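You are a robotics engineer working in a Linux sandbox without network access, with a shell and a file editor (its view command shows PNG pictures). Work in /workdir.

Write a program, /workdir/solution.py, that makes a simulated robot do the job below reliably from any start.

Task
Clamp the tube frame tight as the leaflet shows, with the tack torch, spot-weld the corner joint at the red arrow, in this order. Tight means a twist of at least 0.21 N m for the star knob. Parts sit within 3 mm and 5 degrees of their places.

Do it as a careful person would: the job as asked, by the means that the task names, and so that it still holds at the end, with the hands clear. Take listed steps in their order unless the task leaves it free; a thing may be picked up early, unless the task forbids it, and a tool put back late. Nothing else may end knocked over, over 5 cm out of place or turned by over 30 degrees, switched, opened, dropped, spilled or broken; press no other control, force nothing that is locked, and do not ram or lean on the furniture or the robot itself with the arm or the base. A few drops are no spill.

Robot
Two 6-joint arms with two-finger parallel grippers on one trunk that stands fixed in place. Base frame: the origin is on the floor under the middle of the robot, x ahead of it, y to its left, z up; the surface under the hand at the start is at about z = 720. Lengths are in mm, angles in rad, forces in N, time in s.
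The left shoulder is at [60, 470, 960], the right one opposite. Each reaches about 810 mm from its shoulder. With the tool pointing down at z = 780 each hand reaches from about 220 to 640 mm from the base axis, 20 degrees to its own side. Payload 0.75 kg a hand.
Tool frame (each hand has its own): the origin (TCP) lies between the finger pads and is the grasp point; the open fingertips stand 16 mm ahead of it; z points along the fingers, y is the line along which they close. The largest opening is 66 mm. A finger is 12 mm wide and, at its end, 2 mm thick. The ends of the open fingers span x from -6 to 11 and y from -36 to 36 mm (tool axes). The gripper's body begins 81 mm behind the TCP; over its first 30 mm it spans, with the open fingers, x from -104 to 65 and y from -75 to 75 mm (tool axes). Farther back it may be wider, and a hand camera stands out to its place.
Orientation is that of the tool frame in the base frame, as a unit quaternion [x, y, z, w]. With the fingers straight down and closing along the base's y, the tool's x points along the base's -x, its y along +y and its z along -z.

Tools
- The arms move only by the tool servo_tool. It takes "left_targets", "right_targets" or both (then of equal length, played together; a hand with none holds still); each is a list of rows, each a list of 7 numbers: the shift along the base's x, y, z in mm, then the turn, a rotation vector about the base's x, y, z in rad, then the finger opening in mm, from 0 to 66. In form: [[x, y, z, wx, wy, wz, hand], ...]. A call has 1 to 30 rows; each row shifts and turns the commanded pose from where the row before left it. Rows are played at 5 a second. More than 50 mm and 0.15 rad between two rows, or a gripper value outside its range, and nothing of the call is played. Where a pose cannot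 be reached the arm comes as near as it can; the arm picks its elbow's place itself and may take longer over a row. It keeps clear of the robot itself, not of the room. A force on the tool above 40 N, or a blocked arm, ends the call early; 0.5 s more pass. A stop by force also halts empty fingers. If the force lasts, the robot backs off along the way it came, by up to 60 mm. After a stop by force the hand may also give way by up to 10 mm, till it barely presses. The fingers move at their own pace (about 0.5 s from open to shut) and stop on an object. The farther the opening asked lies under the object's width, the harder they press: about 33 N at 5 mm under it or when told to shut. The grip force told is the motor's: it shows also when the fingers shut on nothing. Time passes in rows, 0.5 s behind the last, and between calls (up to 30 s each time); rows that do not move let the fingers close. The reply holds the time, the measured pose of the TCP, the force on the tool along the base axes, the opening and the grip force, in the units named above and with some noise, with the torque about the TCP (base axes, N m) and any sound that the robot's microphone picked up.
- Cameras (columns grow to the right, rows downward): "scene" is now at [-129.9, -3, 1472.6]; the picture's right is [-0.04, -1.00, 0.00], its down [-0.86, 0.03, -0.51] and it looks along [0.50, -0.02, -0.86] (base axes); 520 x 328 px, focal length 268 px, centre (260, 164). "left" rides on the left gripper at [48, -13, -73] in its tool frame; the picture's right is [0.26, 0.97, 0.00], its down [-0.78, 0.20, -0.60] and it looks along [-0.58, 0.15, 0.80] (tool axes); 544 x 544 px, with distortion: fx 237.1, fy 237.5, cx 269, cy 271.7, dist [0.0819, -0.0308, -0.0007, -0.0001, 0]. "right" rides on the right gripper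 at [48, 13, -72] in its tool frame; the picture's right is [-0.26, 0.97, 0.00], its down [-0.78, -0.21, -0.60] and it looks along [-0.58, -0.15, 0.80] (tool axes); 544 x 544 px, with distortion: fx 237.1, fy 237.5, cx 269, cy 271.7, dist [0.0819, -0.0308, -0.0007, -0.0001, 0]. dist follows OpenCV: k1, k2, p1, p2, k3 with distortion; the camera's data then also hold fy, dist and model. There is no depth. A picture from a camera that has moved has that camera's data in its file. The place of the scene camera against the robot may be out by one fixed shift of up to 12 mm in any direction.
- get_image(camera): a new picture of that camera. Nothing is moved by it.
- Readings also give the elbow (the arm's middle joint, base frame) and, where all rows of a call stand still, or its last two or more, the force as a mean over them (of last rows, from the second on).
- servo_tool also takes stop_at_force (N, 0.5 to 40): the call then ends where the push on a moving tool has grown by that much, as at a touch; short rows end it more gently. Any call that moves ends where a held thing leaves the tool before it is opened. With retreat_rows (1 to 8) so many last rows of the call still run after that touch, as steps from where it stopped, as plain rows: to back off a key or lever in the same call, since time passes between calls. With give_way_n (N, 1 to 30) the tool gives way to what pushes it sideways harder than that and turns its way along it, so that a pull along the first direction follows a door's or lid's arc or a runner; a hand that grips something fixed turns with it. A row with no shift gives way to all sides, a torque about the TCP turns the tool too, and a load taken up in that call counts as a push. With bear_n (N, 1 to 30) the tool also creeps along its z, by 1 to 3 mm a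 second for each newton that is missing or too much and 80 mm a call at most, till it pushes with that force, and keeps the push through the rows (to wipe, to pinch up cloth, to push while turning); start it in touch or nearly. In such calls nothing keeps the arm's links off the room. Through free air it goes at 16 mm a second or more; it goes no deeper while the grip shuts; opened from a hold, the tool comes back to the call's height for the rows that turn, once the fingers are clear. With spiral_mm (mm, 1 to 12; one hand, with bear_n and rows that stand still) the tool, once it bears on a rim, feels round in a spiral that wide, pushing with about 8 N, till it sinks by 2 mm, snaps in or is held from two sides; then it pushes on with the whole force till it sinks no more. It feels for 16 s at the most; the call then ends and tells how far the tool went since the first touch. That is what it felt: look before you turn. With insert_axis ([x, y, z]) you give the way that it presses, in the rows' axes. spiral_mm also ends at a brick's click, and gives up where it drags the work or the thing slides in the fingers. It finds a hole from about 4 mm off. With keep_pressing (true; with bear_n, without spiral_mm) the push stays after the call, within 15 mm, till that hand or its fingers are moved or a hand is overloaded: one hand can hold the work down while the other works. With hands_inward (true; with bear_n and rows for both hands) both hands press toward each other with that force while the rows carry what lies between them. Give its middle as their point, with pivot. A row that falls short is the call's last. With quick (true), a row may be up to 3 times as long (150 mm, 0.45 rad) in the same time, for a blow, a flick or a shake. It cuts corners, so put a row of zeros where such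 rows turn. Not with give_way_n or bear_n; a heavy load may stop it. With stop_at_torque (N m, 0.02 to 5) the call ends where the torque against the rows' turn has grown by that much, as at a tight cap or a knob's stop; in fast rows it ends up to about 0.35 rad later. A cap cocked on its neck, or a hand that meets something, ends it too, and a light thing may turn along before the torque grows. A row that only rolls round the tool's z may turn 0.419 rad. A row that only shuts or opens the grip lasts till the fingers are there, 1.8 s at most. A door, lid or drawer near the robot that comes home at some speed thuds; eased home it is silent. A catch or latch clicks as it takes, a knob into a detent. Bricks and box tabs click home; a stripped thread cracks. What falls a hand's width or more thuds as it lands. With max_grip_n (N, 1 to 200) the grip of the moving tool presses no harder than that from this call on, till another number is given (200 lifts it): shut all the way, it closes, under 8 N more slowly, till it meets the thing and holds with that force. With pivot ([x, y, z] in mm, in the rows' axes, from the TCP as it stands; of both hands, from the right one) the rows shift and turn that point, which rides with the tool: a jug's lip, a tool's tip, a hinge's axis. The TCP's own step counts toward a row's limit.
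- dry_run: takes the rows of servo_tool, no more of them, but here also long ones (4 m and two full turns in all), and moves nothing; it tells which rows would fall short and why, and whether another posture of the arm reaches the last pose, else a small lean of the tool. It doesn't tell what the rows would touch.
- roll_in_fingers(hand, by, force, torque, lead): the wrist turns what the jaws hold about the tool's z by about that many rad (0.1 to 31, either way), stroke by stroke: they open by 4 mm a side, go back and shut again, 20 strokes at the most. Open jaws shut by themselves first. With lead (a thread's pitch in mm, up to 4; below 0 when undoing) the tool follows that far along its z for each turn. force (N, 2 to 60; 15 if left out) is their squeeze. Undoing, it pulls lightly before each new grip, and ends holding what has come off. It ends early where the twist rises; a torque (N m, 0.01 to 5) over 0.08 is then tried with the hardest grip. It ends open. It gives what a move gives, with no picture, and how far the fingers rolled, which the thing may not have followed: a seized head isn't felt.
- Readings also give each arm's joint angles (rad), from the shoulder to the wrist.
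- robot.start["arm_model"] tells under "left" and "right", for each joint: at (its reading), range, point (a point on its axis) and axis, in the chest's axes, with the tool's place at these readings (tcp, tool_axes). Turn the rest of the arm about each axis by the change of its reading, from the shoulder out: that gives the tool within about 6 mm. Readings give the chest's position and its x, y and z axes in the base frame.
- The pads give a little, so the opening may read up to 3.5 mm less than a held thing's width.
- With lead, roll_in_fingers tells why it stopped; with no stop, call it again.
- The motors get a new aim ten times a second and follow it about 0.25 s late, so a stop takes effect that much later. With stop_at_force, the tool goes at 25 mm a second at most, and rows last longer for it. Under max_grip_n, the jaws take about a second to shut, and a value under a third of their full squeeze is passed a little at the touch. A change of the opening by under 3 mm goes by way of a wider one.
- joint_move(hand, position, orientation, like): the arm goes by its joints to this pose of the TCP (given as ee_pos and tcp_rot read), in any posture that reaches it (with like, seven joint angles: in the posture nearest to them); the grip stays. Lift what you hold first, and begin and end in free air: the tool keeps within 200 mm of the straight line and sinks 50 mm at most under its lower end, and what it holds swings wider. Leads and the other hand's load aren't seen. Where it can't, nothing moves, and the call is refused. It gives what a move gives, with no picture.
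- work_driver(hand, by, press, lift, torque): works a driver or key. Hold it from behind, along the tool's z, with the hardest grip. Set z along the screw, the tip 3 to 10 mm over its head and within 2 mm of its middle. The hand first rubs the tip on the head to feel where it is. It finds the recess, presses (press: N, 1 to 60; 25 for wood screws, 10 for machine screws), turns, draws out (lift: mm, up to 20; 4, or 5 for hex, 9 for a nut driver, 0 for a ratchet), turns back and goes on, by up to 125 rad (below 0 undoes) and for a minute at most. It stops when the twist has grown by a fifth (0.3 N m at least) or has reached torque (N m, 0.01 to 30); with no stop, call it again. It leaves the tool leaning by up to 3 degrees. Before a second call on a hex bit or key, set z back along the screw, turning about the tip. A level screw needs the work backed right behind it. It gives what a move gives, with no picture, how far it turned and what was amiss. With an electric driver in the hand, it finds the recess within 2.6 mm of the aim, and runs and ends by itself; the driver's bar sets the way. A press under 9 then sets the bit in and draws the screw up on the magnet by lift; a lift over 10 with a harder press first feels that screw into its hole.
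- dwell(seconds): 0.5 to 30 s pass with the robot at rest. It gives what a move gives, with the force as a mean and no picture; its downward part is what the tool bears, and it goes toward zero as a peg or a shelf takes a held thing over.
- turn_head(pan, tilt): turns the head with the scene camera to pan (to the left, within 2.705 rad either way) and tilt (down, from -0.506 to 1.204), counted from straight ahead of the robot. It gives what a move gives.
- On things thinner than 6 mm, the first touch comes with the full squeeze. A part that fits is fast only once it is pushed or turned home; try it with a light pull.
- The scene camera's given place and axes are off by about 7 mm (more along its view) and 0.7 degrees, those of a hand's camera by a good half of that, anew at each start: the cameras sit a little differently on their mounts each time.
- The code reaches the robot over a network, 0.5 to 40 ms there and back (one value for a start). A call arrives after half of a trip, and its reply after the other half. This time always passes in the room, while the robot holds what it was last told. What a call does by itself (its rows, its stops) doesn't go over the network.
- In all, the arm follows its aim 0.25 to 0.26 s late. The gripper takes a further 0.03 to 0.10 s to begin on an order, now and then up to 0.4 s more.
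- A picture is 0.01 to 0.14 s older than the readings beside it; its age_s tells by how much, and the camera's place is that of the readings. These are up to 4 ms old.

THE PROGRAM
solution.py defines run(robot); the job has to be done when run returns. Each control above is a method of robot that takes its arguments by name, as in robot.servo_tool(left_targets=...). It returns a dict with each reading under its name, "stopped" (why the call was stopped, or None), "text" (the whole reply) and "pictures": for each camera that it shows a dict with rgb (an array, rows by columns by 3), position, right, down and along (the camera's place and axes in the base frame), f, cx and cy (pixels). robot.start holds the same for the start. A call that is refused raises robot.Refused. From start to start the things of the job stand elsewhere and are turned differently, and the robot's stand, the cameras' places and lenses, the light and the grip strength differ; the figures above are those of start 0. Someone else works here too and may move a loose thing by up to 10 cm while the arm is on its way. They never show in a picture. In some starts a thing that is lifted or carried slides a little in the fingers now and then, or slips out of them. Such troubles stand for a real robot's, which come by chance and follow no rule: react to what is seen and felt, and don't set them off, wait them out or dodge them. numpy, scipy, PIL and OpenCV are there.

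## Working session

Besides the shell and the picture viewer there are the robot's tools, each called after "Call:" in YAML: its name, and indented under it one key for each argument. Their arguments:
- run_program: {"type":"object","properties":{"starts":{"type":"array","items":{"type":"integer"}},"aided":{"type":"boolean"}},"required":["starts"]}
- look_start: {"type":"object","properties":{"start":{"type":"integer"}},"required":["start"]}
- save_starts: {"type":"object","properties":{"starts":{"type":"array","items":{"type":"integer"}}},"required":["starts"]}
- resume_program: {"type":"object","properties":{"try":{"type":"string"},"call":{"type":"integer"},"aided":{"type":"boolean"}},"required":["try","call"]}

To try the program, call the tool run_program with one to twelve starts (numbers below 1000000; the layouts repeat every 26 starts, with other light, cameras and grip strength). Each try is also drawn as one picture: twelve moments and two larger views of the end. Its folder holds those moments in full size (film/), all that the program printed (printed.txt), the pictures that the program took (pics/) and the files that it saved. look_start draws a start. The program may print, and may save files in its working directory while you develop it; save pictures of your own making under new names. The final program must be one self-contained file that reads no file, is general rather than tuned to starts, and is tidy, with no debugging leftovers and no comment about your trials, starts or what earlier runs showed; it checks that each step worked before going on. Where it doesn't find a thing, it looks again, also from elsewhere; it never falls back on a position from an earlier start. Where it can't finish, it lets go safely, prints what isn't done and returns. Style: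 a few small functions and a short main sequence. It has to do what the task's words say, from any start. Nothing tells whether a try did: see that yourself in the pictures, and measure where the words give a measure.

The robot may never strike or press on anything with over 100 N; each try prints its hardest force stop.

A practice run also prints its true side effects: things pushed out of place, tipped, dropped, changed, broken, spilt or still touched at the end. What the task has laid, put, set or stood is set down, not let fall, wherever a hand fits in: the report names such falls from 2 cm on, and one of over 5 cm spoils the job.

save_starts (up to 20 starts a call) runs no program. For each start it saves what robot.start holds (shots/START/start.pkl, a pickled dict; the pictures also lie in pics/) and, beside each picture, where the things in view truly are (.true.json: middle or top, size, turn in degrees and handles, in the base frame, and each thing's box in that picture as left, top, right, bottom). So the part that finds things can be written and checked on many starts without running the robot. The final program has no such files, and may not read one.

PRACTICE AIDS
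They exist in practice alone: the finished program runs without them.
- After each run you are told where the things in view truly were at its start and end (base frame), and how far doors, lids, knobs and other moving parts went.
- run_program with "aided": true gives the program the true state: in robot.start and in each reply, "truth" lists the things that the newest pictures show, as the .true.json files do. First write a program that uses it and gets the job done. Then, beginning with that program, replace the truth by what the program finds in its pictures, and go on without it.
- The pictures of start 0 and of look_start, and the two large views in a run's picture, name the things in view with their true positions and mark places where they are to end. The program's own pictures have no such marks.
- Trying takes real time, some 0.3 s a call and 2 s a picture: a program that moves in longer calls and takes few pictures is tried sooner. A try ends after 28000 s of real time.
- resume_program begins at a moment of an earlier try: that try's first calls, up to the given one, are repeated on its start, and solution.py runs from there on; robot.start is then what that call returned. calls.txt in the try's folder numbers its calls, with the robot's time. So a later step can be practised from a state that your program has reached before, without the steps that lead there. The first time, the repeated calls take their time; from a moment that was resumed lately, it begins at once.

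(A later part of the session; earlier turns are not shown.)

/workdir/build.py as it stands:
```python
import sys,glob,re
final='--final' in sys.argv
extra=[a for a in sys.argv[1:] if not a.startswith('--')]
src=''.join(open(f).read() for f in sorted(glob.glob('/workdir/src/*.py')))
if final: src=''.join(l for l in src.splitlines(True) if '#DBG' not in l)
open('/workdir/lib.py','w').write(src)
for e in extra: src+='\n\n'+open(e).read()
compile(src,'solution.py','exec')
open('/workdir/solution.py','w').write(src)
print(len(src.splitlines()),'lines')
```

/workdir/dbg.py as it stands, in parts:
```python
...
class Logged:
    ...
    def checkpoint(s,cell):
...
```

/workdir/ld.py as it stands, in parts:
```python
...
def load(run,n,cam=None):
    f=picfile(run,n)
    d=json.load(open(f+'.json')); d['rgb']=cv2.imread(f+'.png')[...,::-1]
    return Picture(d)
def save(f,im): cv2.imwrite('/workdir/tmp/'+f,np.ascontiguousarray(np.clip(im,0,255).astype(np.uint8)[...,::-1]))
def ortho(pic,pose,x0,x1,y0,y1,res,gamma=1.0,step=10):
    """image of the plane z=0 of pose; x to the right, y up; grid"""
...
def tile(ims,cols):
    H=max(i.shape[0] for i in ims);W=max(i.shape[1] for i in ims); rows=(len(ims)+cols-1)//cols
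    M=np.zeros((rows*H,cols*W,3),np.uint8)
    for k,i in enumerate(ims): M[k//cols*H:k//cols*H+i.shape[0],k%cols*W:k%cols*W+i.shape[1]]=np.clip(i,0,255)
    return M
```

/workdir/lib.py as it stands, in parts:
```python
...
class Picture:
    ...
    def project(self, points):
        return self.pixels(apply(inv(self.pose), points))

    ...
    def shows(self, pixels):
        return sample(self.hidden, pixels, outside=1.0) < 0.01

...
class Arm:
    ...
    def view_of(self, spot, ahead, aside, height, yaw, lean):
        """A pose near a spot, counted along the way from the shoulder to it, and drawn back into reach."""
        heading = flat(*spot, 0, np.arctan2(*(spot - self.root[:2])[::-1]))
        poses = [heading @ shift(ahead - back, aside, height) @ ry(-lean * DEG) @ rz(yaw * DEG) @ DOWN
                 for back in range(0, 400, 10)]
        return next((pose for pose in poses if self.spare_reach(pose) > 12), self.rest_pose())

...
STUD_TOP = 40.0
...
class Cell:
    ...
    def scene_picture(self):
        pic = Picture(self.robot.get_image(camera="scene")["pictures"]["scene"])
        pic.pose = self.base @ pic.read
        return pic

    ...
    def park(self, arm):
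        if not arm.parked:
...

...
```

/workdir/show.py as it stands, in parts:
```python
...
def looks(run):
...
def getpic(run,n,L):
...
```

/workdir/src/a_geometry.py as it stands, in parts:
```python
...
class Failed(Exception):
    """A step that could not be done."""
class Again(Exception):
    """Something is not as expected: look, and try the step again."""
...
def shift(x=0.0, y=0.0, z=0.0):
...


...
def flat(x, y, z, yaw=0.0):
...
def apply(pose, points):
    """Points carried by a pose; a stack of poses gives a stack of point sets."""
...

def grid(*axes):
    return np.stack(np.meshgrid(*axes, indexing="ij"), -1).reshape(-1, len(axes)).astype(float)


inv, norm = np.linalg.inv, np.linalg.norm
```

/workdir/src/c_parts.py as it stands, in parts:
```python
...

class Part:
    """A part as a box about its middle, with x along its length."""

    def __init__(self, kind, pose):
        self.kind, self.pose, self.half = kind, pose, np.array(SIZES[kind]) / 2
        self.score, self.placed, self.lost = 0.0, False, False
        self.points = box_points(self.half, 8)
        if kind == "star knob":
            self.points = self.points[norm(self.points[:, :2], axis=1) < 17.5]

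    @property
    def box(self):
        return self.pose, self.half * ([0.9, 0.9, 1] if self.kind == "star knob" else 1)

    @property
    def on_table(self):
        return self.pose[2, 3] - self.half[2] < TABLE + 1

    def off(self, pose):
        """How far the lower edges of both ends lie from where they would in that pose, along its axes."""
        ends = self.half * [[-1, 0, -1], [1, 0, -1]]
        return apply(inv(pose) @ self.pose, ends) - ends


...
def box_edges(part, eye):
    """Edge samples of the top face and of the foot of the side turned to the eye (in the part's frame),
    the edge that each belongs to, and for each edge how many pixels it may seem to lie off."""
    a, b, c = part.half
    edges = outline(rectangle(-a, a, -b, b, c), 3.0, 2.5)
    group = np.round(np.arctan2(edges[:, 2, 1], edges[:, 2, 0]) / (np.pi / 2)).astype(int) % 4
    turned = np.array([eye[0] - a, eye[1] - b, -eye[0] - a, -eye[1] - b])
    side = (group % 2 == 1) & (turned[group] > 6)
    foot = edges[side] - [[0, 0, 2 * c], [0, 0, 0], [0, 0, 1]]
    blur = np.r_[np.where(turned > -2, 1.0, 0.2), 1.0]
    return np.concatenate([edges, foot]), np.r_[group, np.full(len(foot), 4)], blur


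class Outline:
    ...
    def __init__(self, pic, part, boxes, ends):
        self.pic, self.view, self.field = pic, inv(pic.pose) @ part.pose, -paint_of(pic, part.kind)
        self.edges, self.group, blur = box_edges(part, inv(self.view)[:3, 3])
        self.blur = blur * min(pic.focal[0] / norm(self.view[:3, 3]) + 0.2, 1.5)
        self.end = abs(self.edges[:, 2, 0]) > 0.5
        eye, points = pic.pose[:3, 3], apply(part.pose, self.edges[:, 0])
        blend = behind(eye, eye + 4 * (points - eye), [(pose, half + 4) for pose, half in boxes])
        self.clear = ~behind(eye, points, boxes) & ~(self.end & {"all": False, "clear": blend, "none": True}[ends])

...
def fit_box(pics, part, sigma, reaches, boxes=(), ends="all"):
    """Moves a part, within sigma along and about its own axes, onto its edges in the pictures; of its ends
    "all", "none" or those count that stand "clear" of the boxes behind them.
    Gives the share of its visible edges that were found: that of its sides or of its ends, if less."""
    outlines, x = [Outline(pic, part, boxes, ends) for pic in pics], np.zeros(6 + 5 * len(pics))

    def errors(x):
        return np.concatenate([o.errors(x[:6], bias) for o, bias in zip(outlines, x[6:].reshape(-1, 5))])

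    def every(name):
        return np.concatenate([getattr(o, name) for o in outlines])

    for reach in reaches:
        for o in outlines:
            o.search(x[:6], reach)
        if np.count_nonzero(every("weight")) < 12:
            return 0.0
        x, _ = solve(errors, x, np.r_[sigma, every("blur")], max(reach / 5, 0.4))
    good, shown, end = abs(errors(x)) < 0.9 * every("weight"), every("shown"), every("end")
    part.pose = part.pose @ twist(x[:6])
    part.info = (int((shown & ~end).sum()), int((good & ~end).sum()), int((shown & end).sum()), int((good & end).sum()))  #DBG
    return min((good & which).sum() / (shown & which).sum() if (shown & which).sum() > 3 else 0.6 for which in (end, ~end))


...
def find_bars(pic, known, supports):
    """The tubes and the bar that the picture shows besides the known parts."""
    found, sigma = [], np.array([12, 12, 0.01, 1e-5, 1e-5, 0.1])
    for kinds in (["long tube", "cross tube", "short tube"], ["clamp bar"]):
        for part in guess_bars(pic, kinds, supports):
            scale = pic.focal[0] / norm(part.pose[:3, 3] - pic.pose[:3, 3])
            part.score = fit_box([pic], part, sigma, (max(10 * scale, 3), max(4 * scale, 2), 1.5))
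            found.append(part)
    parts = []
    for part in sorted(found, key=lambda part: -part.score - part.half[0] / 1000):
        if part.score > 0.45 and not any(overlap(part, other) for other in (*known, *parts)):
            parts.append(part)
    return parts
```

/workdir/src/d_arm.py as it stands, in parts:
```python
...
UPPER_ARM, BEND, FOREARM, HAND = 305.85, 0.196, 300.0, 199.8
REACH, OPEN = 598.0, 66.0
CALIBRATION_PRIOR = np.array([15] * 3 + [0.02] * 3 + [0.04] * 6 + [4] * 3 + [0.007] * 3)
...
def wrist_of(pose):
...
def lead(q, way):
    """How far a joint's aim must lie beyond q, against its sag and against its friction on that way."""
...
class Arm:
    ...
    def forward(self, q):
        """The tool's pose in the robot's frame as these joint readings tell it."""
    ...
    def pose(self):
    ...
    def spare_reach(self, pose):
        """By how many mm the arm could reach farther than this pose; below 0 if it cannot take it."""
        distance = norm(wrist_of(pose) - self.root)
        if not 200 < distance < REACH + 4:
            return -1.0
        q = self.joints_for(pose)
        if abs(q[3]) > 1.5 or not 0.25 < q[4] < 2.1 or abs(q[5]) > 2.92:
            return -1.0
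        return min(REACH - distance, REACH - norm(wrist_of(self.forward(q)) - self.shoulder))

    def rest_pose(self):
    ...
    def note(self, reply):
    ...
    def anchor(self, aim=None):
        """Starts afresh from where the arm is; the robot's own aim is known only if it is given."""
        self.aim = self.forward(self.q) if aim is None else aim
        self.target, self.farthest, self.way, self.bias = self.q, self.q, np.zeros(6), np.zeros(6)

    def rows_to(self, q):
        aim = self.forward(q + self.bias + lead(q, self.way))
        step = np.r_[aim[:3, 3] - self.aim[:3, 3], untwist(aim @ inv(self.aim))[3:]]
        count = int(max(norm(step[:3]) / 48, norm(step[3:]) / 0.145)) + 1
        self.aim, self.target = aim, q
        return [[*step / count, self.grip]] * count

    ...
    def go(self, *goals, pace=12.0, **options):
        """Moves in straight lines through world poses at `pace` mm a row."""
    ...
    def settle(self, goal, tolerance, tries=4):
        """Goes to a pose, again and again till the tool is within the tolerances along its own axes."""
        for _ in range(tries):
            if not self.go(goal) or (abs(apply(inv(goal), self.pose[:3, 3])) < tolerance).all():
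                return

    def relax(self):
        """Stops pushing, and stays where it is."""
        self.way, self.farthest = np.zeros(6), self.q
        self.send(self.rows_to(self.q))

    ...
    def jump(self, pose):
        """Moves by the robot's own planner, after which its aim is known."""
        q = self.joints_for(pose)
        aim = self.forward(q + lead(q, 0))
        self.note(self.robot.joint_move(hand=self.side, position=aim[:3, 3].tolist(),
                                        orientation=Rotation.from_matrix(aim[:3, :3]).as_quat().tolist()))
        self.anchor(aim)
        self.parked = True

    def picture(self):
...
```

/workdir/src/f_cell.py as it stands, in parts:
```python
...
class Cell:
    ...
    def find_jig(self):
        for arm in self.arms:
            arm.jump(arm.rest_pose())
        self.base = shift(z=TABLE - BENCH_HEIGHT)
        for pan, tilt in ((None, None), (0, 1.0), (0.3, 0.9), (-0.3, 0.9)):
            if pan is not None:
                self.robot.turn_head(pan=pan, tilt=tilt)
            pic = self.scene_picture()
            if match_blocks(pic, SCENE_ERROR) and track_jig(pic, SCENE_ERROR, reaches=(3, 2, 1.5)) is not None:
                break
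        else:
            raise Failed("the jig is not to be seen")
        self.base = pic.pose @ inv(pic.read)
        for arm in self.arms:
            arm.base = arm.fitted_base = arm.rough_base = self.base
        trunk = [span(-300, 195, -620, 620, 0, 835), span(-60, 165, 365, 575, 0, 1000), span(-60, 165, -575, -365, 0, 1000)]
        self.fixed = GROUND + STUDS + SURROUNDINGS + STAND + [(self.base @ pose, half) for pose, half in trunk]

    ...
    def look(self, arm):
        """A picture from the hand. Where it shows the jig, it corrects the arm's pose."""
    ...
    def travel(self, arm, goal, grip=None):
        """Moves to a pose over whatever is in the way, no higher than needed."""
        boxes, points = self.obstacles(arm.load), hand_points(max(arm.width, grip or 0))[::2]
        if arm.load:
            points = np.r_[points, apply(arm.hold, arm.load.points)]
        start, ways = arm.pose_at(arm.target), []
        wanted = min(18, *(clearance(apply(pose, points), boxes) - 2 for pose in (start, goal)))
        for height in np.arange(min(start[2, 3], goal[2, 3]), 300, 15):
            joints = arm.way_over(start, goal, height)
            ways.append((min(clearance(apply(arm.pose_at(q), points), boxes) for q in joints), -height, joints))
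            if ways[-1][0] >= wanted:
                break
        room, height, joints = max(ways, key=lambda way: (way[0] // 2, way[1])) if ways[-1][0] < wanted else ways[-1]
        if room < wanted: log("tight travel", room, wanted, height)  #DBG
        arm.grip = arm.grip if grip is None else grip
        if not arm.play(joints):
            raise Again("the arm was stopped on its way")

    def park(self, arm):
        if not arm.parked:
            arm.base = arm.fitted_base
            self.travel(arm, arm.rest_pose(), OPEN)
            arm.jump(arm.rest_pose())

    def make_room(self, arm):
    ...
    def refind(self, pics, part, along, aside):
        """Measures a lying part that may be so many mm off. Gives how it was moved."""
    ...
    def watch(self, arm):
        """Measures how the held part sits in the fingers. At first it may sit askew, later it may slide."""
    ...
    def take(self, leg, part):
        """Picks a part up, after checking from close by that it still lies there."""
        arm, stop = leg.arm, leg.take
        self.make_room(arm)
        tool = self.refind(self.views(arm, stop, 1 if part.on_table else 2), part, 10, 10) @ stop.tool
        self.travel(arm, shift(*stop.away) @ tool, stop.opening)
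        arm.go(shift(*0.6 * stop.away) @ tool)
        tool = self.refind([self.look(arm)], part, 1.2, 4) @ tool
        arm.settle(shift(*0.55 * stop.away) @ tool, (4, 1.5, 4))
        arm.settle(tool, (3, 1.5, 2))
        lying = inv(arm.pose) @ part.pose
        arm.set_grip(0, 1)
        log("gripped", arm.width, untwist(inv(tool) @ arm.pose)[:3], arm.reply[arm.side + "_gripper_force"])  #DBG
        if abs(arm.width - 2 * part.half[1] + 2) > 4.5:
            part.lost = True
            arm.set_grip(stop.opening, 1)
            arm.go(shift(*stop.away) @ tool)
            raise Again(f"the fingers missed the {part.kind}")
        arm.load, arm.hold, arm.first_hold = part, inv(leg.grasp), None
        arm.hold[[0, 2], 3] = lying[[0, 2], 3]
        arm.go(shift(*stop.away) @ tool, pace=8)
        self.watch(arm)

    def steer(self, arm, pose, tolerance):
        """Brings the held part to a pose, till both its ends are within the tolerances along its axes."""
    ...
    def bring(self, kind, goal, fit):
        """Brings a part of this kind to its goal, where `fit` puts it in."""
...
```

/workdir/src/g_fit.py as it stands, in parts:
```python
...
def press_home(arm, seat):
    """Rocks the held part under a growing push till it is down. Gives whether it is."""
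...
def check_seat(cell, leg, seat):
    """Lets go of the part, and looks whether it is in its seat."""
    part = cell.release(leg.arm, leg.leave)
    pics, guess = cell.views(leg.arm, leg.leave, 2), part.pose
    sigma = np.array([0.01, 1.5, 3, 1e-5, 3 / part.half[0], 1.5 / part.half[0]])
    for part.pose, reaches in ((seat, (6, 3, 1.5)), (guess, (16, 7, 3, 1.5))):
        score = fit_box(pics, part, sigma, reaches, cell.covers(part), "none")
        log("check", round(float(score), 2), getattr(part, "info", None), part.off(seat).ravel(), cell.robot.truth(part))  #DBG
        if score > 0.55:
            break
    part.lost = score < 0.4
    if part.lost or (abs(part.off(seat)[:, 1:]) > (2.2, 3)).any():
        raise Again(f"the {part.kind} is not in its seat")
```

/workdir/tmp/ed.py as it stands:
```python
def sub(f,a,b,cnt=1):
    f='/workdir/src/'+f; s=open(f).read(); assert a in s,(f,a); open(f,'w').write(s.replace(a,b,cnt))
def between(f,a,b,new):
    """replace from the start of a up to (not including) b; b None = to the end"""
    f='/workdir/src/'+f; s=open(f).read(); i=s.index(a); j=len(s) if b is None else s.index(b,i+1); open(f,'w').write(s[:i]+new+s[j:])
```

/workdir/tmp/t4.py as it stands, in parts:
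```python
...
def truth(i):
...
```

```bash
cd /workdir && cat > lg.sh <<'EOF'
#!/bin/bash
# lg.sh RUN pattern [width]
cat /workdir/runs/$1*/dbg.txt | sed 's/array//g; s/np.float64//g; s/ \+/ /g; s/\[ /[/g; s/ \]/]/g' | grep -E "$2" | cut -c1-${3:-150}
EOF
chmod +x lg.sh; ./lg.sh 014 "LEG|AGAIN|check|in\?|gripped|tight|cut|SOUND" 130
```

```text
[49 90s] LEG long tube [-90. 0.] from [3. 226. -2.] left s 25.0 lean -28.0 cost [5.62 0.35 2.19] True
[60 111s] gripped 19.2 [0.38 0.9 -1.08] 32.6
[71 135s] in? [-1.05 -0.72 -0.2 -1.05 -0.69 -0.35]
[78 143s] check 0.6 (569, 569, 0, 0) [0.01 -0.07 -0.58 0.01 0.01 -0.31] T-err [0.03 -0. -0.44] yaw 0.0 tilt 0/0.0
[78 143s] LEG long tube [90. 0.] from [6. 292. -2.] left s 0.0 lean 12.0 cost [15.12 0.21 0.24] [-165. 80. -2.]
[86 157s] gripped 19.2 [-0.35 0.91 0.5] 32.8
[95 171s] LEG long tube [90. 0.] from [-165. 80. -2.] right s 25.0 lean -36.0 cost [7.18 0.46 2.15] True
[105 188s] gripped 19.2 [0.84 0.49 0.57] 33.0
[114 200s] in? [1.13 1.36 3.07 1.11 0.66 -0.87]
[121 207s] check 0.6 (487, 486, 0, 0) [-0.01 -0.47 -0.05 -0.01 -0.42 -0.45] T-err [-0.44 -0. -0.25] yaw 0.0 tilt 0/0.1
[121 207s] LEG cross tube [0. -150.] from [-69. 336. -2.] left s -20.0 lean 0.0 cost [9.73 0.12 0.26] [-165. 80. -2.]
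[132 226s] gripped 18.9 [-2.11 -0.27 0.72] 33.3
[142 240s] LEG cross tube [0. -150.] from [-165. 80. -2.] right s -20.0 lean 0.0 cost [2.02 0.18 1.16] True
[152 256s] gripped 18.9 [-0.87 -1.02 -1.16] 33.6
[161 270s] in? [-1.69 0.17 -3.83 -1.79 1.26 1.74]
[168 278s] check 0.6 (324, 307, 0, 0) [0.01 0.45 -1.47 0.01 0.33 -1.38] T-err [-1. 0.39 -1.42] yaw -0.0 tilt 0/0.0
[168 278s] LEG cross tube [0. 150.] from [-54. 384. -2.] left s -20.0 lean 12.0 cost [3.84 0.14 2.11] True
[178 291s] gripped 18.9 [-1.82 -1.56 -0.7] 33.2
[187 304s] in? [-0.77 -0.77 -0.73 -0.79 -1.04 1.65]
[194 312s] check 0.6 (268, 255, 0, 0) [0.05 -0.21 -1.16 0.05 -0.48 -0.36] T-err [0. -0.34 -0.76] yaw -0.1 tilt 0/0.3
[194 312s] LEG cross tube [0. -50.] from [152. 342. -2.] left s -20.0 lean -28.0 cost [11.88 1.13 0.48] [-165. 80. -2.]
[203 330s] gripped 18.9 [0.37 0.27 -0.05] 33.1
[214 353s] LEG cross tube [0. -50.] from [-165. 80. -2.] right s -20.0 lean 0.0 cost [2.05 0.18 1.19] True
[224 370s] gripped 18.9 [-0.76 -1.2 -0.24] 33.0
[233 384s] in? [-0.63 0.43 -2.22 -0.71 1.29 2.56]
[240 392s] check 0.6 (324, 306, 0, 0) [0.05 0.28 -2.13 0.05 0.11 -1.35] T-err [-1. 0.19 -1.74] yaw -0.1 tilt 0/0.3
[240 392s] LEG cross tube [0. 50.] from [121. 386. -2.] left s -20.0 lean 12.0 cost [11.3 0.11 0.24] [-165. 80. -2.]
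[247 406s] AGAIN the cross tube is not where it was
[250 411s] LEG cross tube [0. 50.] from [121. 386. -2.] left s -20.0 lean 12.0 cost [11.3 0.11 0.24] [-165. 80. -2.]
[255 421s] AGAIN the cross tube is not where it was
[258 425s] LEG cross tube [0. 50.] from [121. 386. -2.] left s -20.0 lean 12.0 cost [11.3 0.11 0.24] [-165. 80. -2.]
[263 435s] AGAIN the cross tube is not where it was
[266 440s] LEG cross tube [0. 50.] from [121. 386. -2.] left s -20.0 lean 12.0 cost [11.3 0.11 0.24] [-165. 80. -2.]
[271 450s] AGAIN the cross tube is not where it was
[274 454s] LEG cross tube [0. 50.] from [121. 386. -2.] left s -20.0 lean 12.0 cost [11.3 0.11 0.24] [-165. 80. -2.]
[279 464s] AGAIN the cross tube is not where it was
[282 469s] LEG cross tube [0. 50.] from [121. 386. -2.] left s -20.0 lean 12.0 cost [11.3 0.11 0.24] [-165. 80. -2.]
[290 481s] gripped 18.9 [-1.23 0.03 -0.15] 32.8
[299 495s] LEG cross tube [0. 50.] from [-165. 80. -2.] right s -20.0 lean 12.0 cost [3.16 0.24 1.33] True
[315 517s] gripped 18.9 [-1.3 -0.09 0.49] 32.8
[326 533s] in? [-1.22 -0.27 -0.85 -1.23 0.86 0.82]
[333 541s] check 0.6 (322, 321, 0, 0) [0.01 -0.54 -1.38 0.01 -0.43 -1.29] T-err [-1. -0.49 -1.33] yaw 0.0 tilt 0/0.0
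[333 541s] LEG short tube [35. 100.] from [19. -221. -2.] right s 12.0 lean -28.0 cost [9.72 0.83 6.87] True
[343 557s] gripped 18.9 [1.53 -0.94 -0.05] 33.0
[355 583s] cut short right None t: 583.2
[356 583s] in? [1.36 0.59 -0.04 1.36 0.63 -0.56]
[363 591s] check 0.6 (118, 118, 0, 0) [0.14 0.01 -0.77 0.13 -0.21 0.32] T-err [-0.1 -0. -0.22] yaw -0.2 tilt 0/0.8
[363 591s] LEG short tube [-35. 100.] from [-96. -248. -2.] right s 12.0 lean -20.0 cost [3.23 0.12 2.14] True
[371 602s] gripped 18.9 [-0.88 0.84 -1.71] 32.9
[384 625s] in? [-1.3 12.83 10.18 -1.37 12.62 6.87]
[393 641s] in? [-0.69 0.96 0.3 -0.69 1.01 -0.23]
[400 649s] check 0.6 (135, 135, 0, 0) [-0.03 0.29 -2.26 -0.03 0.26 -2.52] T-err [0.28 -1. -2.39] yaw -0.0 tilt 0/0.2
[400 649s] LEG short tube [35. -100.] from [27. -278. -2.] right s 12.0 lean -20.0 cost [3.29 0.3 2.03] True
[411 663s] gripped 18.9 [-3.02 1.6 -2.09] 33.0
[421 679s] in? [1.76 0.11 0.1 1.76 0.32 0.19]
[428 687s] check 0.6 (162, 162, 0, 0) [-0.02 -0.49 -1.97 -0.02 -0.62 -2.15] T-err [-0.56 1. -2.06] yaw -0.1 tilt 0/0.1
[428 687s] LEG short tube [-35. -100.] from [-93. -330. -2.] right s 12.0 lean -10.0 cost [4.59 0.99 3.33] True
[436 698s] gripped 18.9 [-0.21 -1.05 -0.42] 33.2
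[445 715s] in? [1.95 0.3 -0.64 1.95 0.1 0.16]
[452 723s] check 0.6 (162, 162, 0, 0) [-0.03 -0.33 -1.42 -0.03 -0.4 -1.62] T-err [0.37 -1. -1.52] yaw -0.1 tilt 0/0.1
[452 723s] LEG short tube [35. 0.] from [180. -242. -2.] right s 12.0 lean -20.0 cost [8.97 6.59 1.42] True
[466 738s] gripped 0.0 [7.64 -11.85 -10.21] 26.1
[468 740s] AGAIN the fingers missed the short tube
[471 747s] LEG short tube [35. 0.] from [180. -242. -2.] right s 12.0 lean -20.0 cost [8.99 6.61 1.42] True
[479 760s] gripped 19.2 [0.16 -2.4 -1.62] 32.9
[489 781s] in? [-1.06 0.91 1.93 -1.06 1.06 1.49]
[496 789s] check 0.6 (162, 162, 0, 0) [-0.05 0.08 -2.11 -0.05 -0.66 -2.5] T-err [-0.29 0. -2.3] yaw -0.5 tilt 0/0.3
[496 789s] LEG short tube [-35. 0.] from [127. -348. -2.] right s 12.0 lean -10.0 cost [4.34 2.67 1.41] True
[505 804s] gripped 18.9 [0.93 0.35 0.35] 33.0
[515 822s] in? [-0.36 0.6 -1.82 -0.36 0.86 -1.5]
[522 829s] check 0.6 (135, 135, 0, 0) [-0.03 -0.03 -2.04 -0.03 0.32 -2.26] T-err [0.15 0. -2.15] yaw 0.3 tilt 0/0.2
```

```bash
cd /workdir && ./lg.sh 014 "^\[(24[1-9]|25[0-5]|28[3-9]|34[4-9]|35[0-6]|37[2-9]|38[0-4]|45[3-9]|46[0-6]) " 140 | grep -v survey; python3 - <<'EOF'
import pickle
log,ex=pickle.load(open('/workdir/runs/014_start17/log.pkl','rb'))
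print([l for l in log if l[0]==355][0][3]['text'][-500:])
EOF
python3 show.py -1,3 14 244 247 384
```

```text
[244 403s] refind cross tube 1.0 (162, 162, 16, 16) [2.25 1.43 -0. -0. -0. -0.17] T-err [-1.71 -0.7 -0.] yaw -0.2 tilt 0/0.0
[247 406s] refind cross tube 0.44 (108, 103, 16, 7) [0.3 0.25 -0. 0. 0. -0.02] T-err [-2.01 -0.95 -0.] yaw -0.2 tilt 0/0.0
[247 406s] AGAIN the cross tube is not where it was
[250 411s] LEG cross tube [0. 50.] from [121. 386. -2.] left s -20.0 lean 12.0 cost [11.3 0.11 0.24] [-165. 80. -2.]
[252 418s] refind cross tube 0.94 (162, 162, 16, 15) [2.71 1.71 -0. -0. -0. -0.1] T-err [-2.03 -0.73 -0.] yaw -0.1 tilt 0/0.0
[255 421s] refind cross tube 0.44 (108, 102, 16, 7) [-0.11 0.02 -0. 0. 0. 0.05] T-err [-1.92 -0.76 -0.] yaw -0.1 tilt 0/0.0
[255 421s] AGAIN the cross tube is not where it was
[284 476s] refind cross tube 1.0 (162, 162, 16, 16) [2.49 1.84 -0. -0. -0. -0.11] T-err [-1.78 -0.95 -0.] yaw -0.1 tilt 0/0.0
[287 478s] refind cross tube 0.69 (108, 102, 16, 11) [0.22 -0.31 -0. 0. 0. 0.04] T-err [-1.99 -0.64 -0.] yaw -0.1 tilt 0/0.0
[345 559s] watch 0.5 (32, 32, 16, 8) [0.5 0.39 -0.25 -0. -0.2 -0.21] T-err [-0.05 -0.04 -0.66] yaw 0.1 tilt 0/0.4
[349 573s] watch 1.0 (33, 33, 8, 8) [-0.87 -0. -0.18 0. 0.36 0.] T-err [0.51 -0.13 -1.07] yaw -0.1 tilt 1/0.6
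[351 574s] watch 0.85 (33, 28, 8, 8) [0.03 -0. -0.09 0. -0.21 0.] T-err [0.06 -0.48 -0.84] yaw -0.2 tilt 6/6.0
[351 574s] steer [3.33 2.22 -2.26 3.31 1.98 -0.46]
[352 576s] steer [0.92 -2.1 -3.22 0.92 -1.98 -2.96]
[353 576s] steer [1.09 -1.01 -1.56 1.09 -1.05 -1.33]
[354 582s] press [-2.44 1.64 5.52 -2.45 1.24 4.42]
[355 583s] cut short right None t: 583.2
[355 583s] press [-0.1 0.31 -0.39 -0.11 0.23 -1.15]
[356 583s] watch 0.6 (33, 33, 0, 0) [0.01 0. -0.28 -0. -0.75 -0.] T-err [0.52 -0.43 -0.3] yaw 0.0 tilt 1/0.6
[356 583s] in? [1.36 0.59 -0.04 1.36 0.63 -0.56]
[373 603s] watch 0.5 (34, 34, 16, 8) [-1.49 0.56 0. 0. -0.04 -0.12] T-err [1.21 -0.09 -0.04] yaw 0.1 tilt 0/0.3
[375 608s] watch 1.0 (36, 36, 8, 8) [-1.45 -0. -0.44 0. 0.18 0.] T-err [0.03 0.75 0.35] yaw -0.1 tilt 1/0.8
[377 610s] watch 0.6 (34, 28, 0, 0) [0.01 0. -0.33 -0. -0.68 -0.] T-err [0.58 -0.45 0.48] yaw 0.0 tilt 7/5.7
[377 610s] steer [4.56 -2.38 -3.97 4.53 -2.33 -1.83]
[378 611s] steer [1.91 -3.13 -2.82 1.91 -2.91 -2.32]
[379 612s] steer [1.31 -1.05 -2.9 1.31 -1.08 -2.4]
[380 617s] press [-2.28 7.88 8.7 -2.29 7.67 7.48]
[381 620s] press [-2.29 9.9 9.44 -2.32 9.2 7.39]
[382 622s] press [-2.45 11.01 9.54 -2.48 10.59 7.37]
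[384 625s] watch 0.6 (34, 29, 0, 0) [0. -0. 0.03 0. 0.23 0.] T-err [0.48 -0.08 0.51] yaw -0.2 tilt 1/2.8
[384 625s] in? [-1.3 12.83 10.18 -1.37 12.62 6.87]
[454 726s] refind short tube 0.5 (81, 81, 16, 8) [1.71 2.15 -0. -0. 0. -0.21] T-err [-1.28 1.78 -0.] yaw -0.4 tilt 0/0.0
[457 730s] refind short tube 0.5 (81, 77, 16, 8) [0.54 0.27 -0. -0. -0. -0.04] T-err [-1.7 2.21 -0.] yaw -0.4 tilt 0/0.0
[466 738s] gripped 0.0 [7.64 -11.85 -10.21] 26.1
 0.07]
right_grip_width: 18.9
right_gripper_force: 32.7
right_joint angles: [0.606, 1.222, 0.0, 0.599, 0.492, 1.042, 2.019]
right_elbow: [309.1, -298.1, 1006.0]
right hand out of reach, approached as far as the arm can: row 2 (row 2: joint 2 at its end (1 is at the shoulder); short by 4.0 mm and 0.0 rad)
right joints allow a turn about the tool's z of: [1.047, -5.061]
chest position: [0.0, 0.1, 960.1]
chest axes: [[1.0, 0.0, 0.0], [0.0, 1.0, 0.0], [0.0, 0.0, 1.0]]
head pan, tilt: [-0.175, 0.962]
```

View /workdir/tmp/a.png

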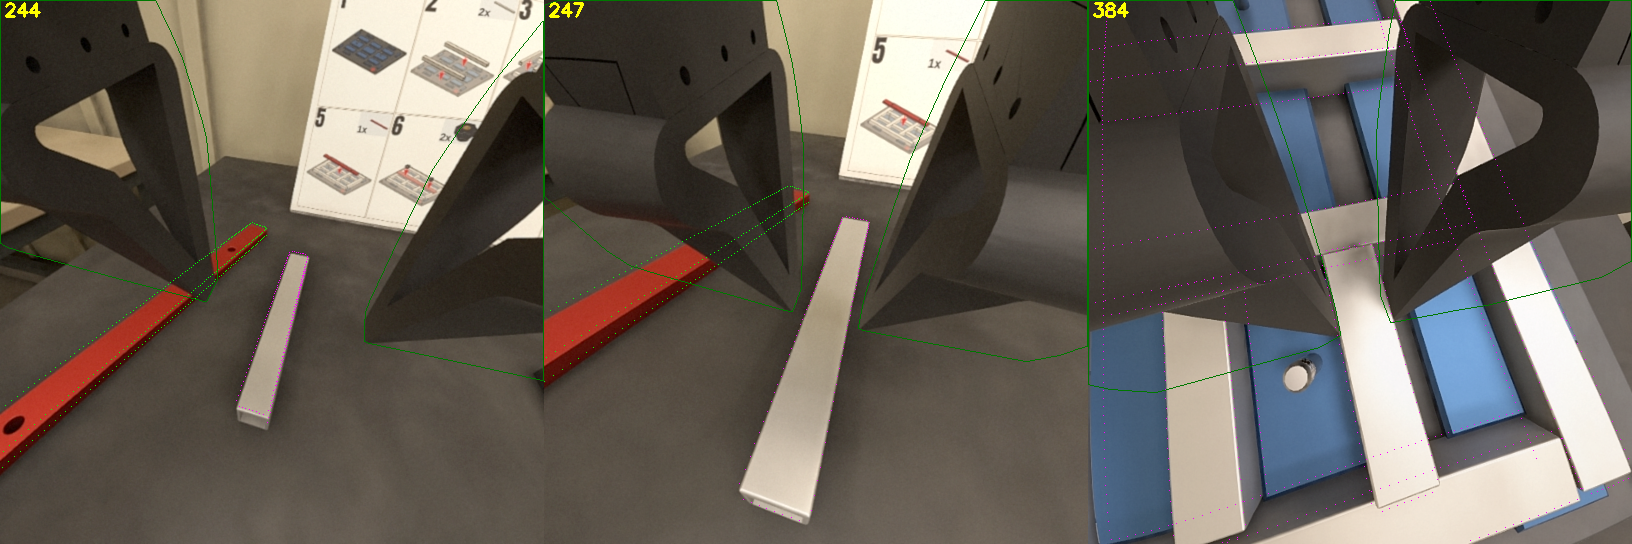

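```bash
cd /workdir && python3 tmp/ctl.py 014_start17 right 458 466 | cut -c1-175; python3 tmp/ctl.py 014_start17 right 378 383 | cut -c1-175; python3 - <<'EOF'
import pickle
s=pickle.load(open('/workdir/shots/17/start.pkl','rb'))
print(s['arm_model']['right']['range'])
EOF
```

```text
458 2 d 584 daim [ -6.    0.3  20.4   9.8 -10.8 -10.7] dq [ -2.1  -0.5  26.5   5.  -22.2  -8.1] q-aim [-2.3  8.8 12.7 -6.5 -3.5  1.3] 
459 2 d 584 daim [-0.4  1.3  0.1  1.2  6.4 -0.1] dq [ -0.3   9.9 -17.6   3.6  18.6  -4. ] q-aim [-2.1 17.4 -5.  -4.1  8.7 -2.7] 
460 2 d 584 daim [-0.3 -3.9 -0.3 -0.5 -3.7  1.9] dq [-0.3  2.2 -3.6 -0.1 -1.9 -1.9] q-aim [-2.2 23.4 -8.3 -3.7 10.5 -6.5] 
461 2 d 584 daim [-0.1 -5.  -0.5 -0.5 -2.6  3. ] dq [-0.1 -0.8 -2.1  1.4  1.9  3.2] q-aim [-2.2 27.6 -9.9 -1.8 15.  -6.3] 
462 3 d 586 daim [ -0.   25.2 -21.7  -8.  -23.2  15. ] dq [ -0.3  18.2 -25.4  -6.7 -15.3  13.3] q-aim [ -2.4  20.6 -13.7  -0.5  22.8  -8. ] 
463 2 d 586 daim [ 0.1  1.3  0.1 -0.2 -0.1 -1. ] dq [-0.5 -1.8  4.3  0.4 -6.4  2.5] q-aim [-3.  17.5 -9.5  0.1 16.5 -4.5] 
464 2 d 586 daim [ 0.4  2.2  0.2 -0.4 -0.1 -2.4] dq [ 0.1  2.1 -3.7 -0.7 -1.3  1.4] q-aim [ -3.3  17.4 -13.4  -0.3  15.3  -0.7] 
465 2 d 586 daim [ 0.3  1.1  0.1 -0.  -0.1 -3.1] dq [ -0.3   2.6   1.9   0.7   1.3 -10.3] q-aim [ -3.9  18.8 -11.7   0.4  16.7  -7.9] 
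466 1 d 586 daim [0. 0. 0. 0. 0. 0.] dq [-0.   0.8 -1.3  0.1  0.4 -0.2] q-aim [ -4.   19.6 -13.    0.5  17.2  -8.2] 
[-0.2 -0.1  2.1  0.   1.1 -0.2]
378 2 d 545 daim [ -6.3   5.   -6.9  29.1  -0.4 -23.3] dq [ -7.6   4.9  -2.8  34.3   4.2 -31.8] q-aim [ -0.6  -9.2  39.7   2.7 -13.4 -16.9] 
379 2 d 546 daim [-1.1  1.7 -7.5  0.8  2.1  1.4] dq [-0.4  4.5 -9.1 -3.8  1.   5.9] q-aim [  0.1  -6.3  38.   -1.9 -14.4 -12.5] 
380 26 d 562 daim [  32.7   98.8 -129.1 -151.9   60.3  125.3] dq [  22.1   85.9 -134.1 -151.6   69.   127.7] q-aim [-10.5 -19.2  33.   -1.6  -5.8 -10.2] 
381 10 d 562 daim [-3.6  3.7 -0.4  1.   4.8 -1.4] dq [ -3.5  -2.9   8.5  10.3 -13.8  -6.4] q-aim [-10.5 -25.8  41.9   7.7 -24.4 -15.2] 
382 11 d 562 daim [ 0.   5.7 -0.7  1.3 -4.7 -2.1] dq [-0.9  1.4 -2.4 -0.2 -2.6 -5.4] q-aim [-11.4 -30.1  40.2   6.2 -22.3 -18.4] 
383 11 d 562 daim [ 0.   5.8 -0.9  1.3 -4.6 -2.1] dq [ -0.7   5.1 -10.5  -3.9   5.1   1.6] q-aim [-12.1 -30.7  30.6   1.  -12.5 -14.7] 
[-0.2 -0.1  2.1  0.   1.1 -0.2]
[[-3.05433, 3.05433], [-1.81514, 1.22173], [0.0, 0.0], [0.03491, 3.10669], [-3.05433, 3.05433], [-1.8326, 2.19911], [-3.05433, 3.05433]]
```

```bash
cd /workdir && python3 - <<'EOF'
import sys; sys.path.insert(0,'/workdir/tmp')
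from ed import *
sub('d_arm.py','REACH, OPEN = 598.0, 66.0','REACH, SHOULDER_END, OPEN = 598.0, 1.215, 66.0')
sub('d_arm.py','''        return min(REACH - distance, REACH - norm(wrist_of(self.forward(q)) - self.shoulder))''',
'''        return min(REACH - distance, REACH - norm(wrist_of(self.forward(q)) - self.shoulder), 450 * (SHOULDER_END - q[1]))''')
sub('d_arm.py','''        aim = self.forward(q + self.bias + lead(q, self.way))
''','''        joints = q + self.bias + lead(q, self.way)
        joints[1:3] = min(joints[1], SHOULDER_END), max(joints[2], BEND + 0.15)
        aim = self.forward(joints)
''')
sub('d_arm.py','''        self.aim = self.forward(self.q) if aim is None else aim
''','''        self.aim, self.aim_known = self.forward(self.q) if aim is None else aim, aim is not None
''')
sub('d_arm.py','''        self.note(self.robot.joint_move(hand=self.side, position=aim[:3, 3].tolist(),
                                        orientation=Rotation.from_matrix(aim[:3, :3]).as_quat().tolist()))
        self.anchor(aim)
        self.parked = True
''','''        self.note(self.robot.joint_move(hand=self.side, position=aim[:3, 3].tolist(),
                                        orientation=Rotation.from_matrix(aim[:3, :3]).as_quat().tolist(),
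                                        like=np.insert(q, 2, 0).tolist()))
        self.anchor(aim)
''')
sub('d_arm.py','''        """Goes to a pose, again and again till the tool is within the tolerances along its own axes."""
        for _ in range(tries):
            if not self.go(goal) or (abs(apply(inv(goal), self.pose[:3, 3])) < tolerance).all():
                return
''','''        """Goes to a pose, again and again till the tool is within the tolerances along its own axes.
        Gives False if something holds it far off."""
        for attempt in range(tries):
            self.go(goal)
            error = abs(apply(inv(goal), self.pose[:3, 3]))
            if (error < tolerance).all() or attempt and error.max() > 6:
                break
        return error.max() < 6
''')
sub('f_cell.py','''            arm.jump(arm.rest_pose())
        self.base''','''            arm.jump(arm.rest_pose())
            arm.parked = True
        self.base''')
sub('f_cell.py','''            self.travel(arm, arm.rest_pose(), OPEN)
            arm.jump(arm.rest_pose())
''','''            self.travel(arm, arm.rest_pose(), OPEN)
            arm.parked = True
''')
sub('f_cell.py','''            raise Again("the arm was stopped on its way")
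''','''            raise Again("the arm was stopped on its way")
        if not arm.aim_known:
            arm.jump(goal)
''')
between('f_cell.py','''        self.travel(arm, shift(*stop.away) @ tool, stop.opening)
        arm.go(shift(*0.6''','''        lying =''','''        self.travel(arm, shift(*stop.away) @ tool, stop.opening)
        tool = self.refind([self.look(arm)], part, 1.2, 4) @ tool
        arm.settle(shift(*0.8 * stop.away) @ tool, (4, 1.5, 4))
        if not arm.settle(tool, (3, 1.5, 2)):
            arm.go(shift(*stop.away) @ tool)
            raise Again(f"the fingers did not get down to the {part.kind}")
''')
sub('c_parts.py','''    return min((good & which).sum() / (shown & which).sum() if (shown & which).sum() > 3 else 0.6 for which in (end, ~end))''',
'''    sides, tips = ((good & which).sum() / (shown & which).sum() if (shown & which).sum() > 3 else 0.6 for which in (~end, end))
    return min(sides, 1.4 * tips)''')
sub('c_parts.py','if part.score > 0.45 and','if part.score > 0.6 and')
sub('g_fit.py','''    if part.lost or (abs(part.off(seat)[:, 1:]) > (2.2, 3)).any():''','''    if part.lost or abs(part.off(seat)[:, 1]).max() > 2.2 or part.off(seat)[:, 2].max() > 3:''')
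# bar holes
sub('c_parts.py','''    blur = np.r_[np.where(turned > -2, 1.0, 0.2), 1.0]
    return np.concatenate([edges, foot]), np.r_[group, np.full(len(foot), 4)], blur
''','''    rims = [[(x + HOLE * u, HOLE * v, c), (-v, u, 0), (-u, -v, 0)]
            for x in (-100, 100) * (part.kind == "clamp bar") for u, v in circle(16)]
    blur = np.r_[np.where(turned > -2, 1.0, 0.2), 1.0, 1.0]
    return np.array([*edges, *foot, *rims]), np.r_[group, [4] * len(foot), [5] * len(rims)].astype(int), blur
''')
sub('c_parts.py','''    """Edge samples of the top face and of the foot of the side turned to the eye (in the part's frame),
''','''    """Edge samples of the top face, its holes and the foot of the side turned to the eye (in the part's frame),
''')
sub('c_parts.py','''

class Part:''','''HOLE = 5.0


class Part:''')
sub('c_parts.py','self.end = abs(self.edges[:, 2, 0]) > 0.5','self.end = np.isin(self.group, (0, 2, 5))')
sub('c_parts.py','''for pose, half in boxes])
        self.clear''','''for pose, half in boxes if "tube" in part.kind])
        self.clear''')
sub('c_parts.py','np.zeros(6 + 5 * len(pics))','np.zeros(6 + 6 * len(pics))')
sub('c_parts.py','reshape(-1, 5)','reshape(-1, 6)')
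sub('a_geometry.py','''def grid(''','''def circle(count):
    angles = np.arange(count) * 2 * np.pi / count
    return np.stack([np.cos(angles), np.sin(angles)], 1)


def grid(''')
open('/workdir/src/g_fit.py','a').write('''

def insert_bar(cell, leg):
    """Lowers the bar's holes over both studs; where it lands on them, it tries again a little aside."""
    arm, seat = leg.arm, leg.leave.tool @ inv(leg.grasp)
    bar, over = arm.load, STUD_TOP - 20
    cell.travel(arm, shift(z=over + 15) @ seat @ inv(arm.hold))
    cell.watch(arm)
    for aside in [(0, 0), (0, 0), *1.3 * circle(4), *2.5 * circle(6)]:
        aim = seat @ shift(*aside)
        cell.steer(arm, shift(z=over + 6) @ aim, (0.9, 0.9, 3))
        arm.go(shift(z=over - 9) @ aim @ inv(arm.hold), pace=3, free=False)
        for radius in (2, 3.5):
            log("bar", bar.off(seat).ravel())  #DBG
            if bar.off(seat)[:, 2].mean() > over - 5:
                arm.go(*(aim @ shift(*radius * way, over - 9) @ inv(arm.hold) for way in [*circle(6), np.zeros(2)]),
                       pace=2, free=False)
        cell.watch(arm)
        log("bar?", bar.off(seat).ravel())  #DBG
        if (bar.off(seat)[:, 2] < over - 3).all():
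            break
    else:
        raise Failed("the bar does not go over the studs")
    arm.go(shift(z=-5) @ seat @ inv(arm.hold), pace=3, free=False)
    press_home(arm, seat)
    check_seat(cell, leg, seat)
''')
EOF
cat > exp/r1.py <<'EOF'
RESUME='/workdir/runs/014_start17/state_522.pkl'
def resumed(cell):
    for a in cell.arms: a.aim_known=False
    cell.bring("clamp bar", flat(0,0,25,np.pi/2), insert_bar)
    cell.robot.checkpoint(cell)
EOF
ls runs/014_start17/*.pkl | tail -3; tail -3 runs/014_start17/calls.txt; python3 build.py exp/r1.py && python3 tmp/t4.py | cut -c1-200 | head -2
cat > tmp/kn.py <<'EOF'
import sys; sys.path.insert(0,'/workdir'); sys.path.insert(0,'/workdir/tmp')
from show import *
from t4 import truth
c=[]
for run,st in (('014_start17',17),('012_start0',0)):
    run='/workdir/runs/'+run; log,L=looks(run); kn=[p for p in truth(st)[1] if p.kind=='star knob']
    for n,e in L.items():
        if e['side']!='right': continue
        for k in kn:
            X=apply(inv(e['cam']),k.pose[:3,3]+[0,0,10])
            if X[2]>0 and abs(X[:2]/X[2]).max()<1: c.append((norm(X),run,n,k,L))
c.sort(key=lambda t:t[0]); ims=[]
for d,run,n,k,L in c[:40]:
    p=getpic(run,n,L)
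    if p.shows(p.project(k.pose[:3,3][None]+[0,0,10]))[0] and len(ims)<10: print(round(d),n); ims.append(ortho(p,k.pose@shift(z=10),-30,30,-30,30,.25,gamma=.6))
save('a.png',tile(ims,5))
EOF
python3 tmp/kn.py
```

```text
runs/014_start17/state_496.pkl
runs/014_start17/state_522.pkl
runs/014_start17/state_78.pkl
522 829.5 s get_image
523 834.9 s servo_tool
524 835.6 s joint_move
1239 lines
-1 1.48 13 maxerr [1.16 2.55 0.68] minscore 0.93 miss [] extra []
0 1.5 13 maxerr [11.53  2.27  0.78] minscore 0.79 miss [] extra []
549 512
584 520
585 522
```

Call:
resume_program:
  try: "014_start17"
  call: 522
  aided: true

```text
start 17: the program ran to its end; ended at 920 s after 56 calls; force stops 0; side effects: none; picture: runs/015_start17/film.png
truly, at the start (base frame, mm): long tube middle [517.0, 115.0, 730.0], turned -8.0 degrees; long tube middle [520.0, 181.0, 730.0], turned 0.0 degrees; cross tube middle [445.0, 225.0, 730.0], turned 0.0 degrees; cross tube middle [666.0, 231.0, 730.0], turned -7.0 degrees; cross tube middle [460.0, 273.0, 730.0], turned 0.0 degrees; cross tube middle [635.0, 275.0, 730.0], turned 0.0 degrees; short tube middle [418.0, -358.0, 730.0], turned -29.0 degrees; short tube middle [422.0, -439.0, 730.0], turned -176.0 degrees; short tube middle [532.0, -330.0, 730.0], turned -10.0 degrees; short tube middle [542.0, -387.0, 730.0], turned -9.0 degrees; short tube middle [694.0, -353.0, 730.0], turned -71.0 degrees; short tube middle [641.0, -459.0, 730.0], turned 73.0 degrees; clamp bar middle [616.0, 379.0, 725.0], turned 165.0 degrees; star knob middle [492.0, -624.0, 730.0], turned -93.0 degrees; tack torch middle [547.0, -530.0, 800.0], turned 180.0 degrees; frame jig middle [515.0, -110.0, 746.0], turned -90.0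 degrees
truly, at the end (base frame, mm): long tube middle [425.0, -110.0, 742.0], turned -90.0 degrees; long tube middle [605.0, -110.0, 742.0], turned -90.0 degrees; cross tube middle [516.0, -260.0, 742.0], turned -180.0 degrees; cross tube middle [516.0, -160.0, 742.0], turned 180.0 degrees; cross tube middle [516.0, 40.0, 742.0], turned 0.0 degrees; cross tube middle [516.0, -60.0, 742.0], turned -180.0 degrees; short tube middle [480.0, -9.0, 742.0], turned -90.0 degrees; short tube middle [480.0, -209.0, 742.0], turned -90.0 degrees; short tube middle [550.0, -9.0, 742.0], turned 90.0 degrees; short tube middle [550.0, -210.0, 742.0], turned -90.0 degrees; short tube middle [550.0, -110.0, 742.0], turned 90.0 degrees; short tube middle [480.0, -110.0, 742.0], turned -90.0 degrees; clamp bar middle [516.0, -110.0, 757.0], turned -90.0 degrees; star knob middle [700.0, -601.0, 730.0], turned 47.0 degrees; star knob middle [492.0, -624.0, 730.0], turned -93.0 degrees; tack torch middle [547.0, -530.0, 800.0], turned 180.0 degrees
real 69 s
```

```bash
cd /workdir && ./lg.sh 015 "." 150; ls runs/015*/pics | head -4
```

```text
[0 830s] LEG clamp bar [0. 0.] from [101. 490. -7.] left s -25.0 lean 0.0 cost [14.56 0.77 0.87] [-165. 80. -7.]
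[5 847s] refind clamp bar 0.68 (203, 203, 41, 20) [1.07 2.37 -0. 0. -0. 0.23] T-err [-1.4 -1.22 -0.] yaw 0.3 tilt 0/0.0
[7 850s] refind clamp bar 1.0 (168, 168, 25, 25) [2.91 -0.28 -0. 0. -0. 0.02] T-err [-4.15 -0.21 -0.] yaw 0.3 tilt 0/0.0
[10 852s] gripped 24.6 [0.35 0.5 -1.15] 33.1
[12 854s] watch 1.0 (149, 149, 25, 25) [-0.57 -0.28 -0.54 -0.01 -0.58 0.01] T-err [-4.24 0.6 -0.62] yaw 0.4 tilt 0/0.1
[15 860s] watch 1.0 (150, 150, 25, 25) [0.5 0.01 -0.44 -0. -0.03 -0.02] T-err [0.13 3.63 0.68] yaw -0.1 tilt 0/0.1
[15 860s] steer [1.37 -0.56 -0.56 1.37 -1.19 -0.08]
[19 865s] LEG clamp bar [0. 0.] from [-165. 80. -7.] right s 0.0 lean -10.0 cost [4.26 1.03 1.14] True
[22 876s] refind clamp bar 1.0 (186, 186, 41, 40) [5.2 0.03 -0. 0. -0. -0.15] T-err [0.03 0.8 -0.] yaw -0.2 tilt 0/0.0
[24 878s] refind clamp bar 1.0 (154, 154, 25, 25) [0.99 -0.02 -0. -0. -0. 0.01] T-err [0.01 -0.19 -0.] yaw -0.1 tilt 0/0.0
[27 881s] gripped 24.6 [-1.56 -0. -0.98] 32.8
[29 882s] watch 1.0 (129, 129, 25, 25) [1.04 0.1 -0.07 0. -0.15 0.12] T-err [0.15 -1.04 0.26] yaw 0.1 tilt 0/0.3
[32 891s] watch 1.0 (129, 129, 25, 25) [0.27 -0.01 -0.12 0. 0.01 -0.] T-err [-0.91 0.16 0.4] yaw 0.3 tilt 1/0.6
[34 892s] watch 1.0 (129, 129, 25, 25) [0.28 -0.01 -0.14 0. 0. -0.] T-err [-0.9 0. 0.17] yaw 0.3 tilt 1/0.6
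[34 892s] steer [3.04 -3.76 -4.94 3.03 -2.12 -2.72]
[35 894s] steer [1.94 -3.38 -6. 1.93 -3.08 -3.96]
[36 894s] steer [0.04 0.15 -2.65 0.03 -0.69 -0.54]
[37 896s] bar [-1.6 2.64 22.2 -1.63 2.51 17.89]
[38 900s] bar [-1.93 5.09 22.61 -1.97 2.99 17.88]
[40 904s] watch 1.0 (130, 130, 25, 25) [0.42 -0.01 0.14 0. -0.61 0.07] T-err [-0.36 0.05 -0.05] yaw 0.1 tilt 0/1.1
[40 904s] bar? [-2.06 3.37 20.38 -2.07 4.11 19.52]
[42 905s] watch 1.0 (130, 130, 25, 25) [0.38 -0.01 0.23 0. -0.53 0.07] T-err [-0.78 0.02 -0.31] yaw -0.0 tilt 1/0.3
[42 905s] steer [1. 2.24 0.18 1. 2.23 1.19]
[43 906s] steer [-0.33 2.54 2.9 -0.33 2.09 2.76]
[44 907s] steer [-0.98 1.63 2.26 -0.98 1.28 1.2]
[45 908s] steer [-0.28 1.48 1.27 -0.29 0.25 0.19]
[46 909s] steer [0.19 -0.14 1.89 0.19 -0.76 1.75]
[47 911s] bar [-0.75 -0.25 10.39 -0.76 -1.15 9.69]
[47 911s] bar [-0.75 -0.25 10.39 -0.76 -1.15 9.69]
[48 911s] watch 1.0 (130, 130, 25, 25) [0.32 -0.01 0.15 0. -0.49 0.07] T-err [-0.31 0.58 -0.02] yaw -0.1 tilt 1/0.3
[48 911s] bar? [0.41 -0.11 10.39 0.4 -0.55 9.58]
[49 913s] press [-1.3 -0.02 0.29 -1.3 -0.01 -1.53]
[56 920s] check 0.84 (447, 447, 0, 0) [-0.01 0.42 0.09 -0.01 0.93 -0.76] T-err [-0.33 0. -0.34] yaw 0.1 tilt 0/0.2
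[56 920s] CHECKPOINT 56 t 920.1
572_right.json
572_right.png
577_left.json
577_left.png
```

```bash
cd /workdir && tail -2 runs/015*/calls.txt && cat > exp/r2.py <<'EOF'
RESUME='/workdir/runs/015_start17/state_56.pkl'
def resumed(cell):
    a=cell.right
    for spot,view in (((-100,-330),(-90,0,200,0,0)),((100,-330),(-90,0,200,0,0)),((-100,-480),(-60,0,200,0,0)),((150,-490),(-90,0,200,0,0)),
                      ((-23,-514),(-45,0,100,0,0)),((-23,-514),(-10,0,130,0,0)),((185,-491),(-45,0,140,0,0)),((185,-491),(-20,0,130,60,0))):
        cell.travel(a,a.view_of(np.array(spot),*view),OPEN); cell.look(a)
    cell.park(a); cell.scene_picture()
EOF
python3 build.py exp/r2.py
```

```text
577 920.1 s servo_tool
578 920.1 s get_image
1241 lines
```

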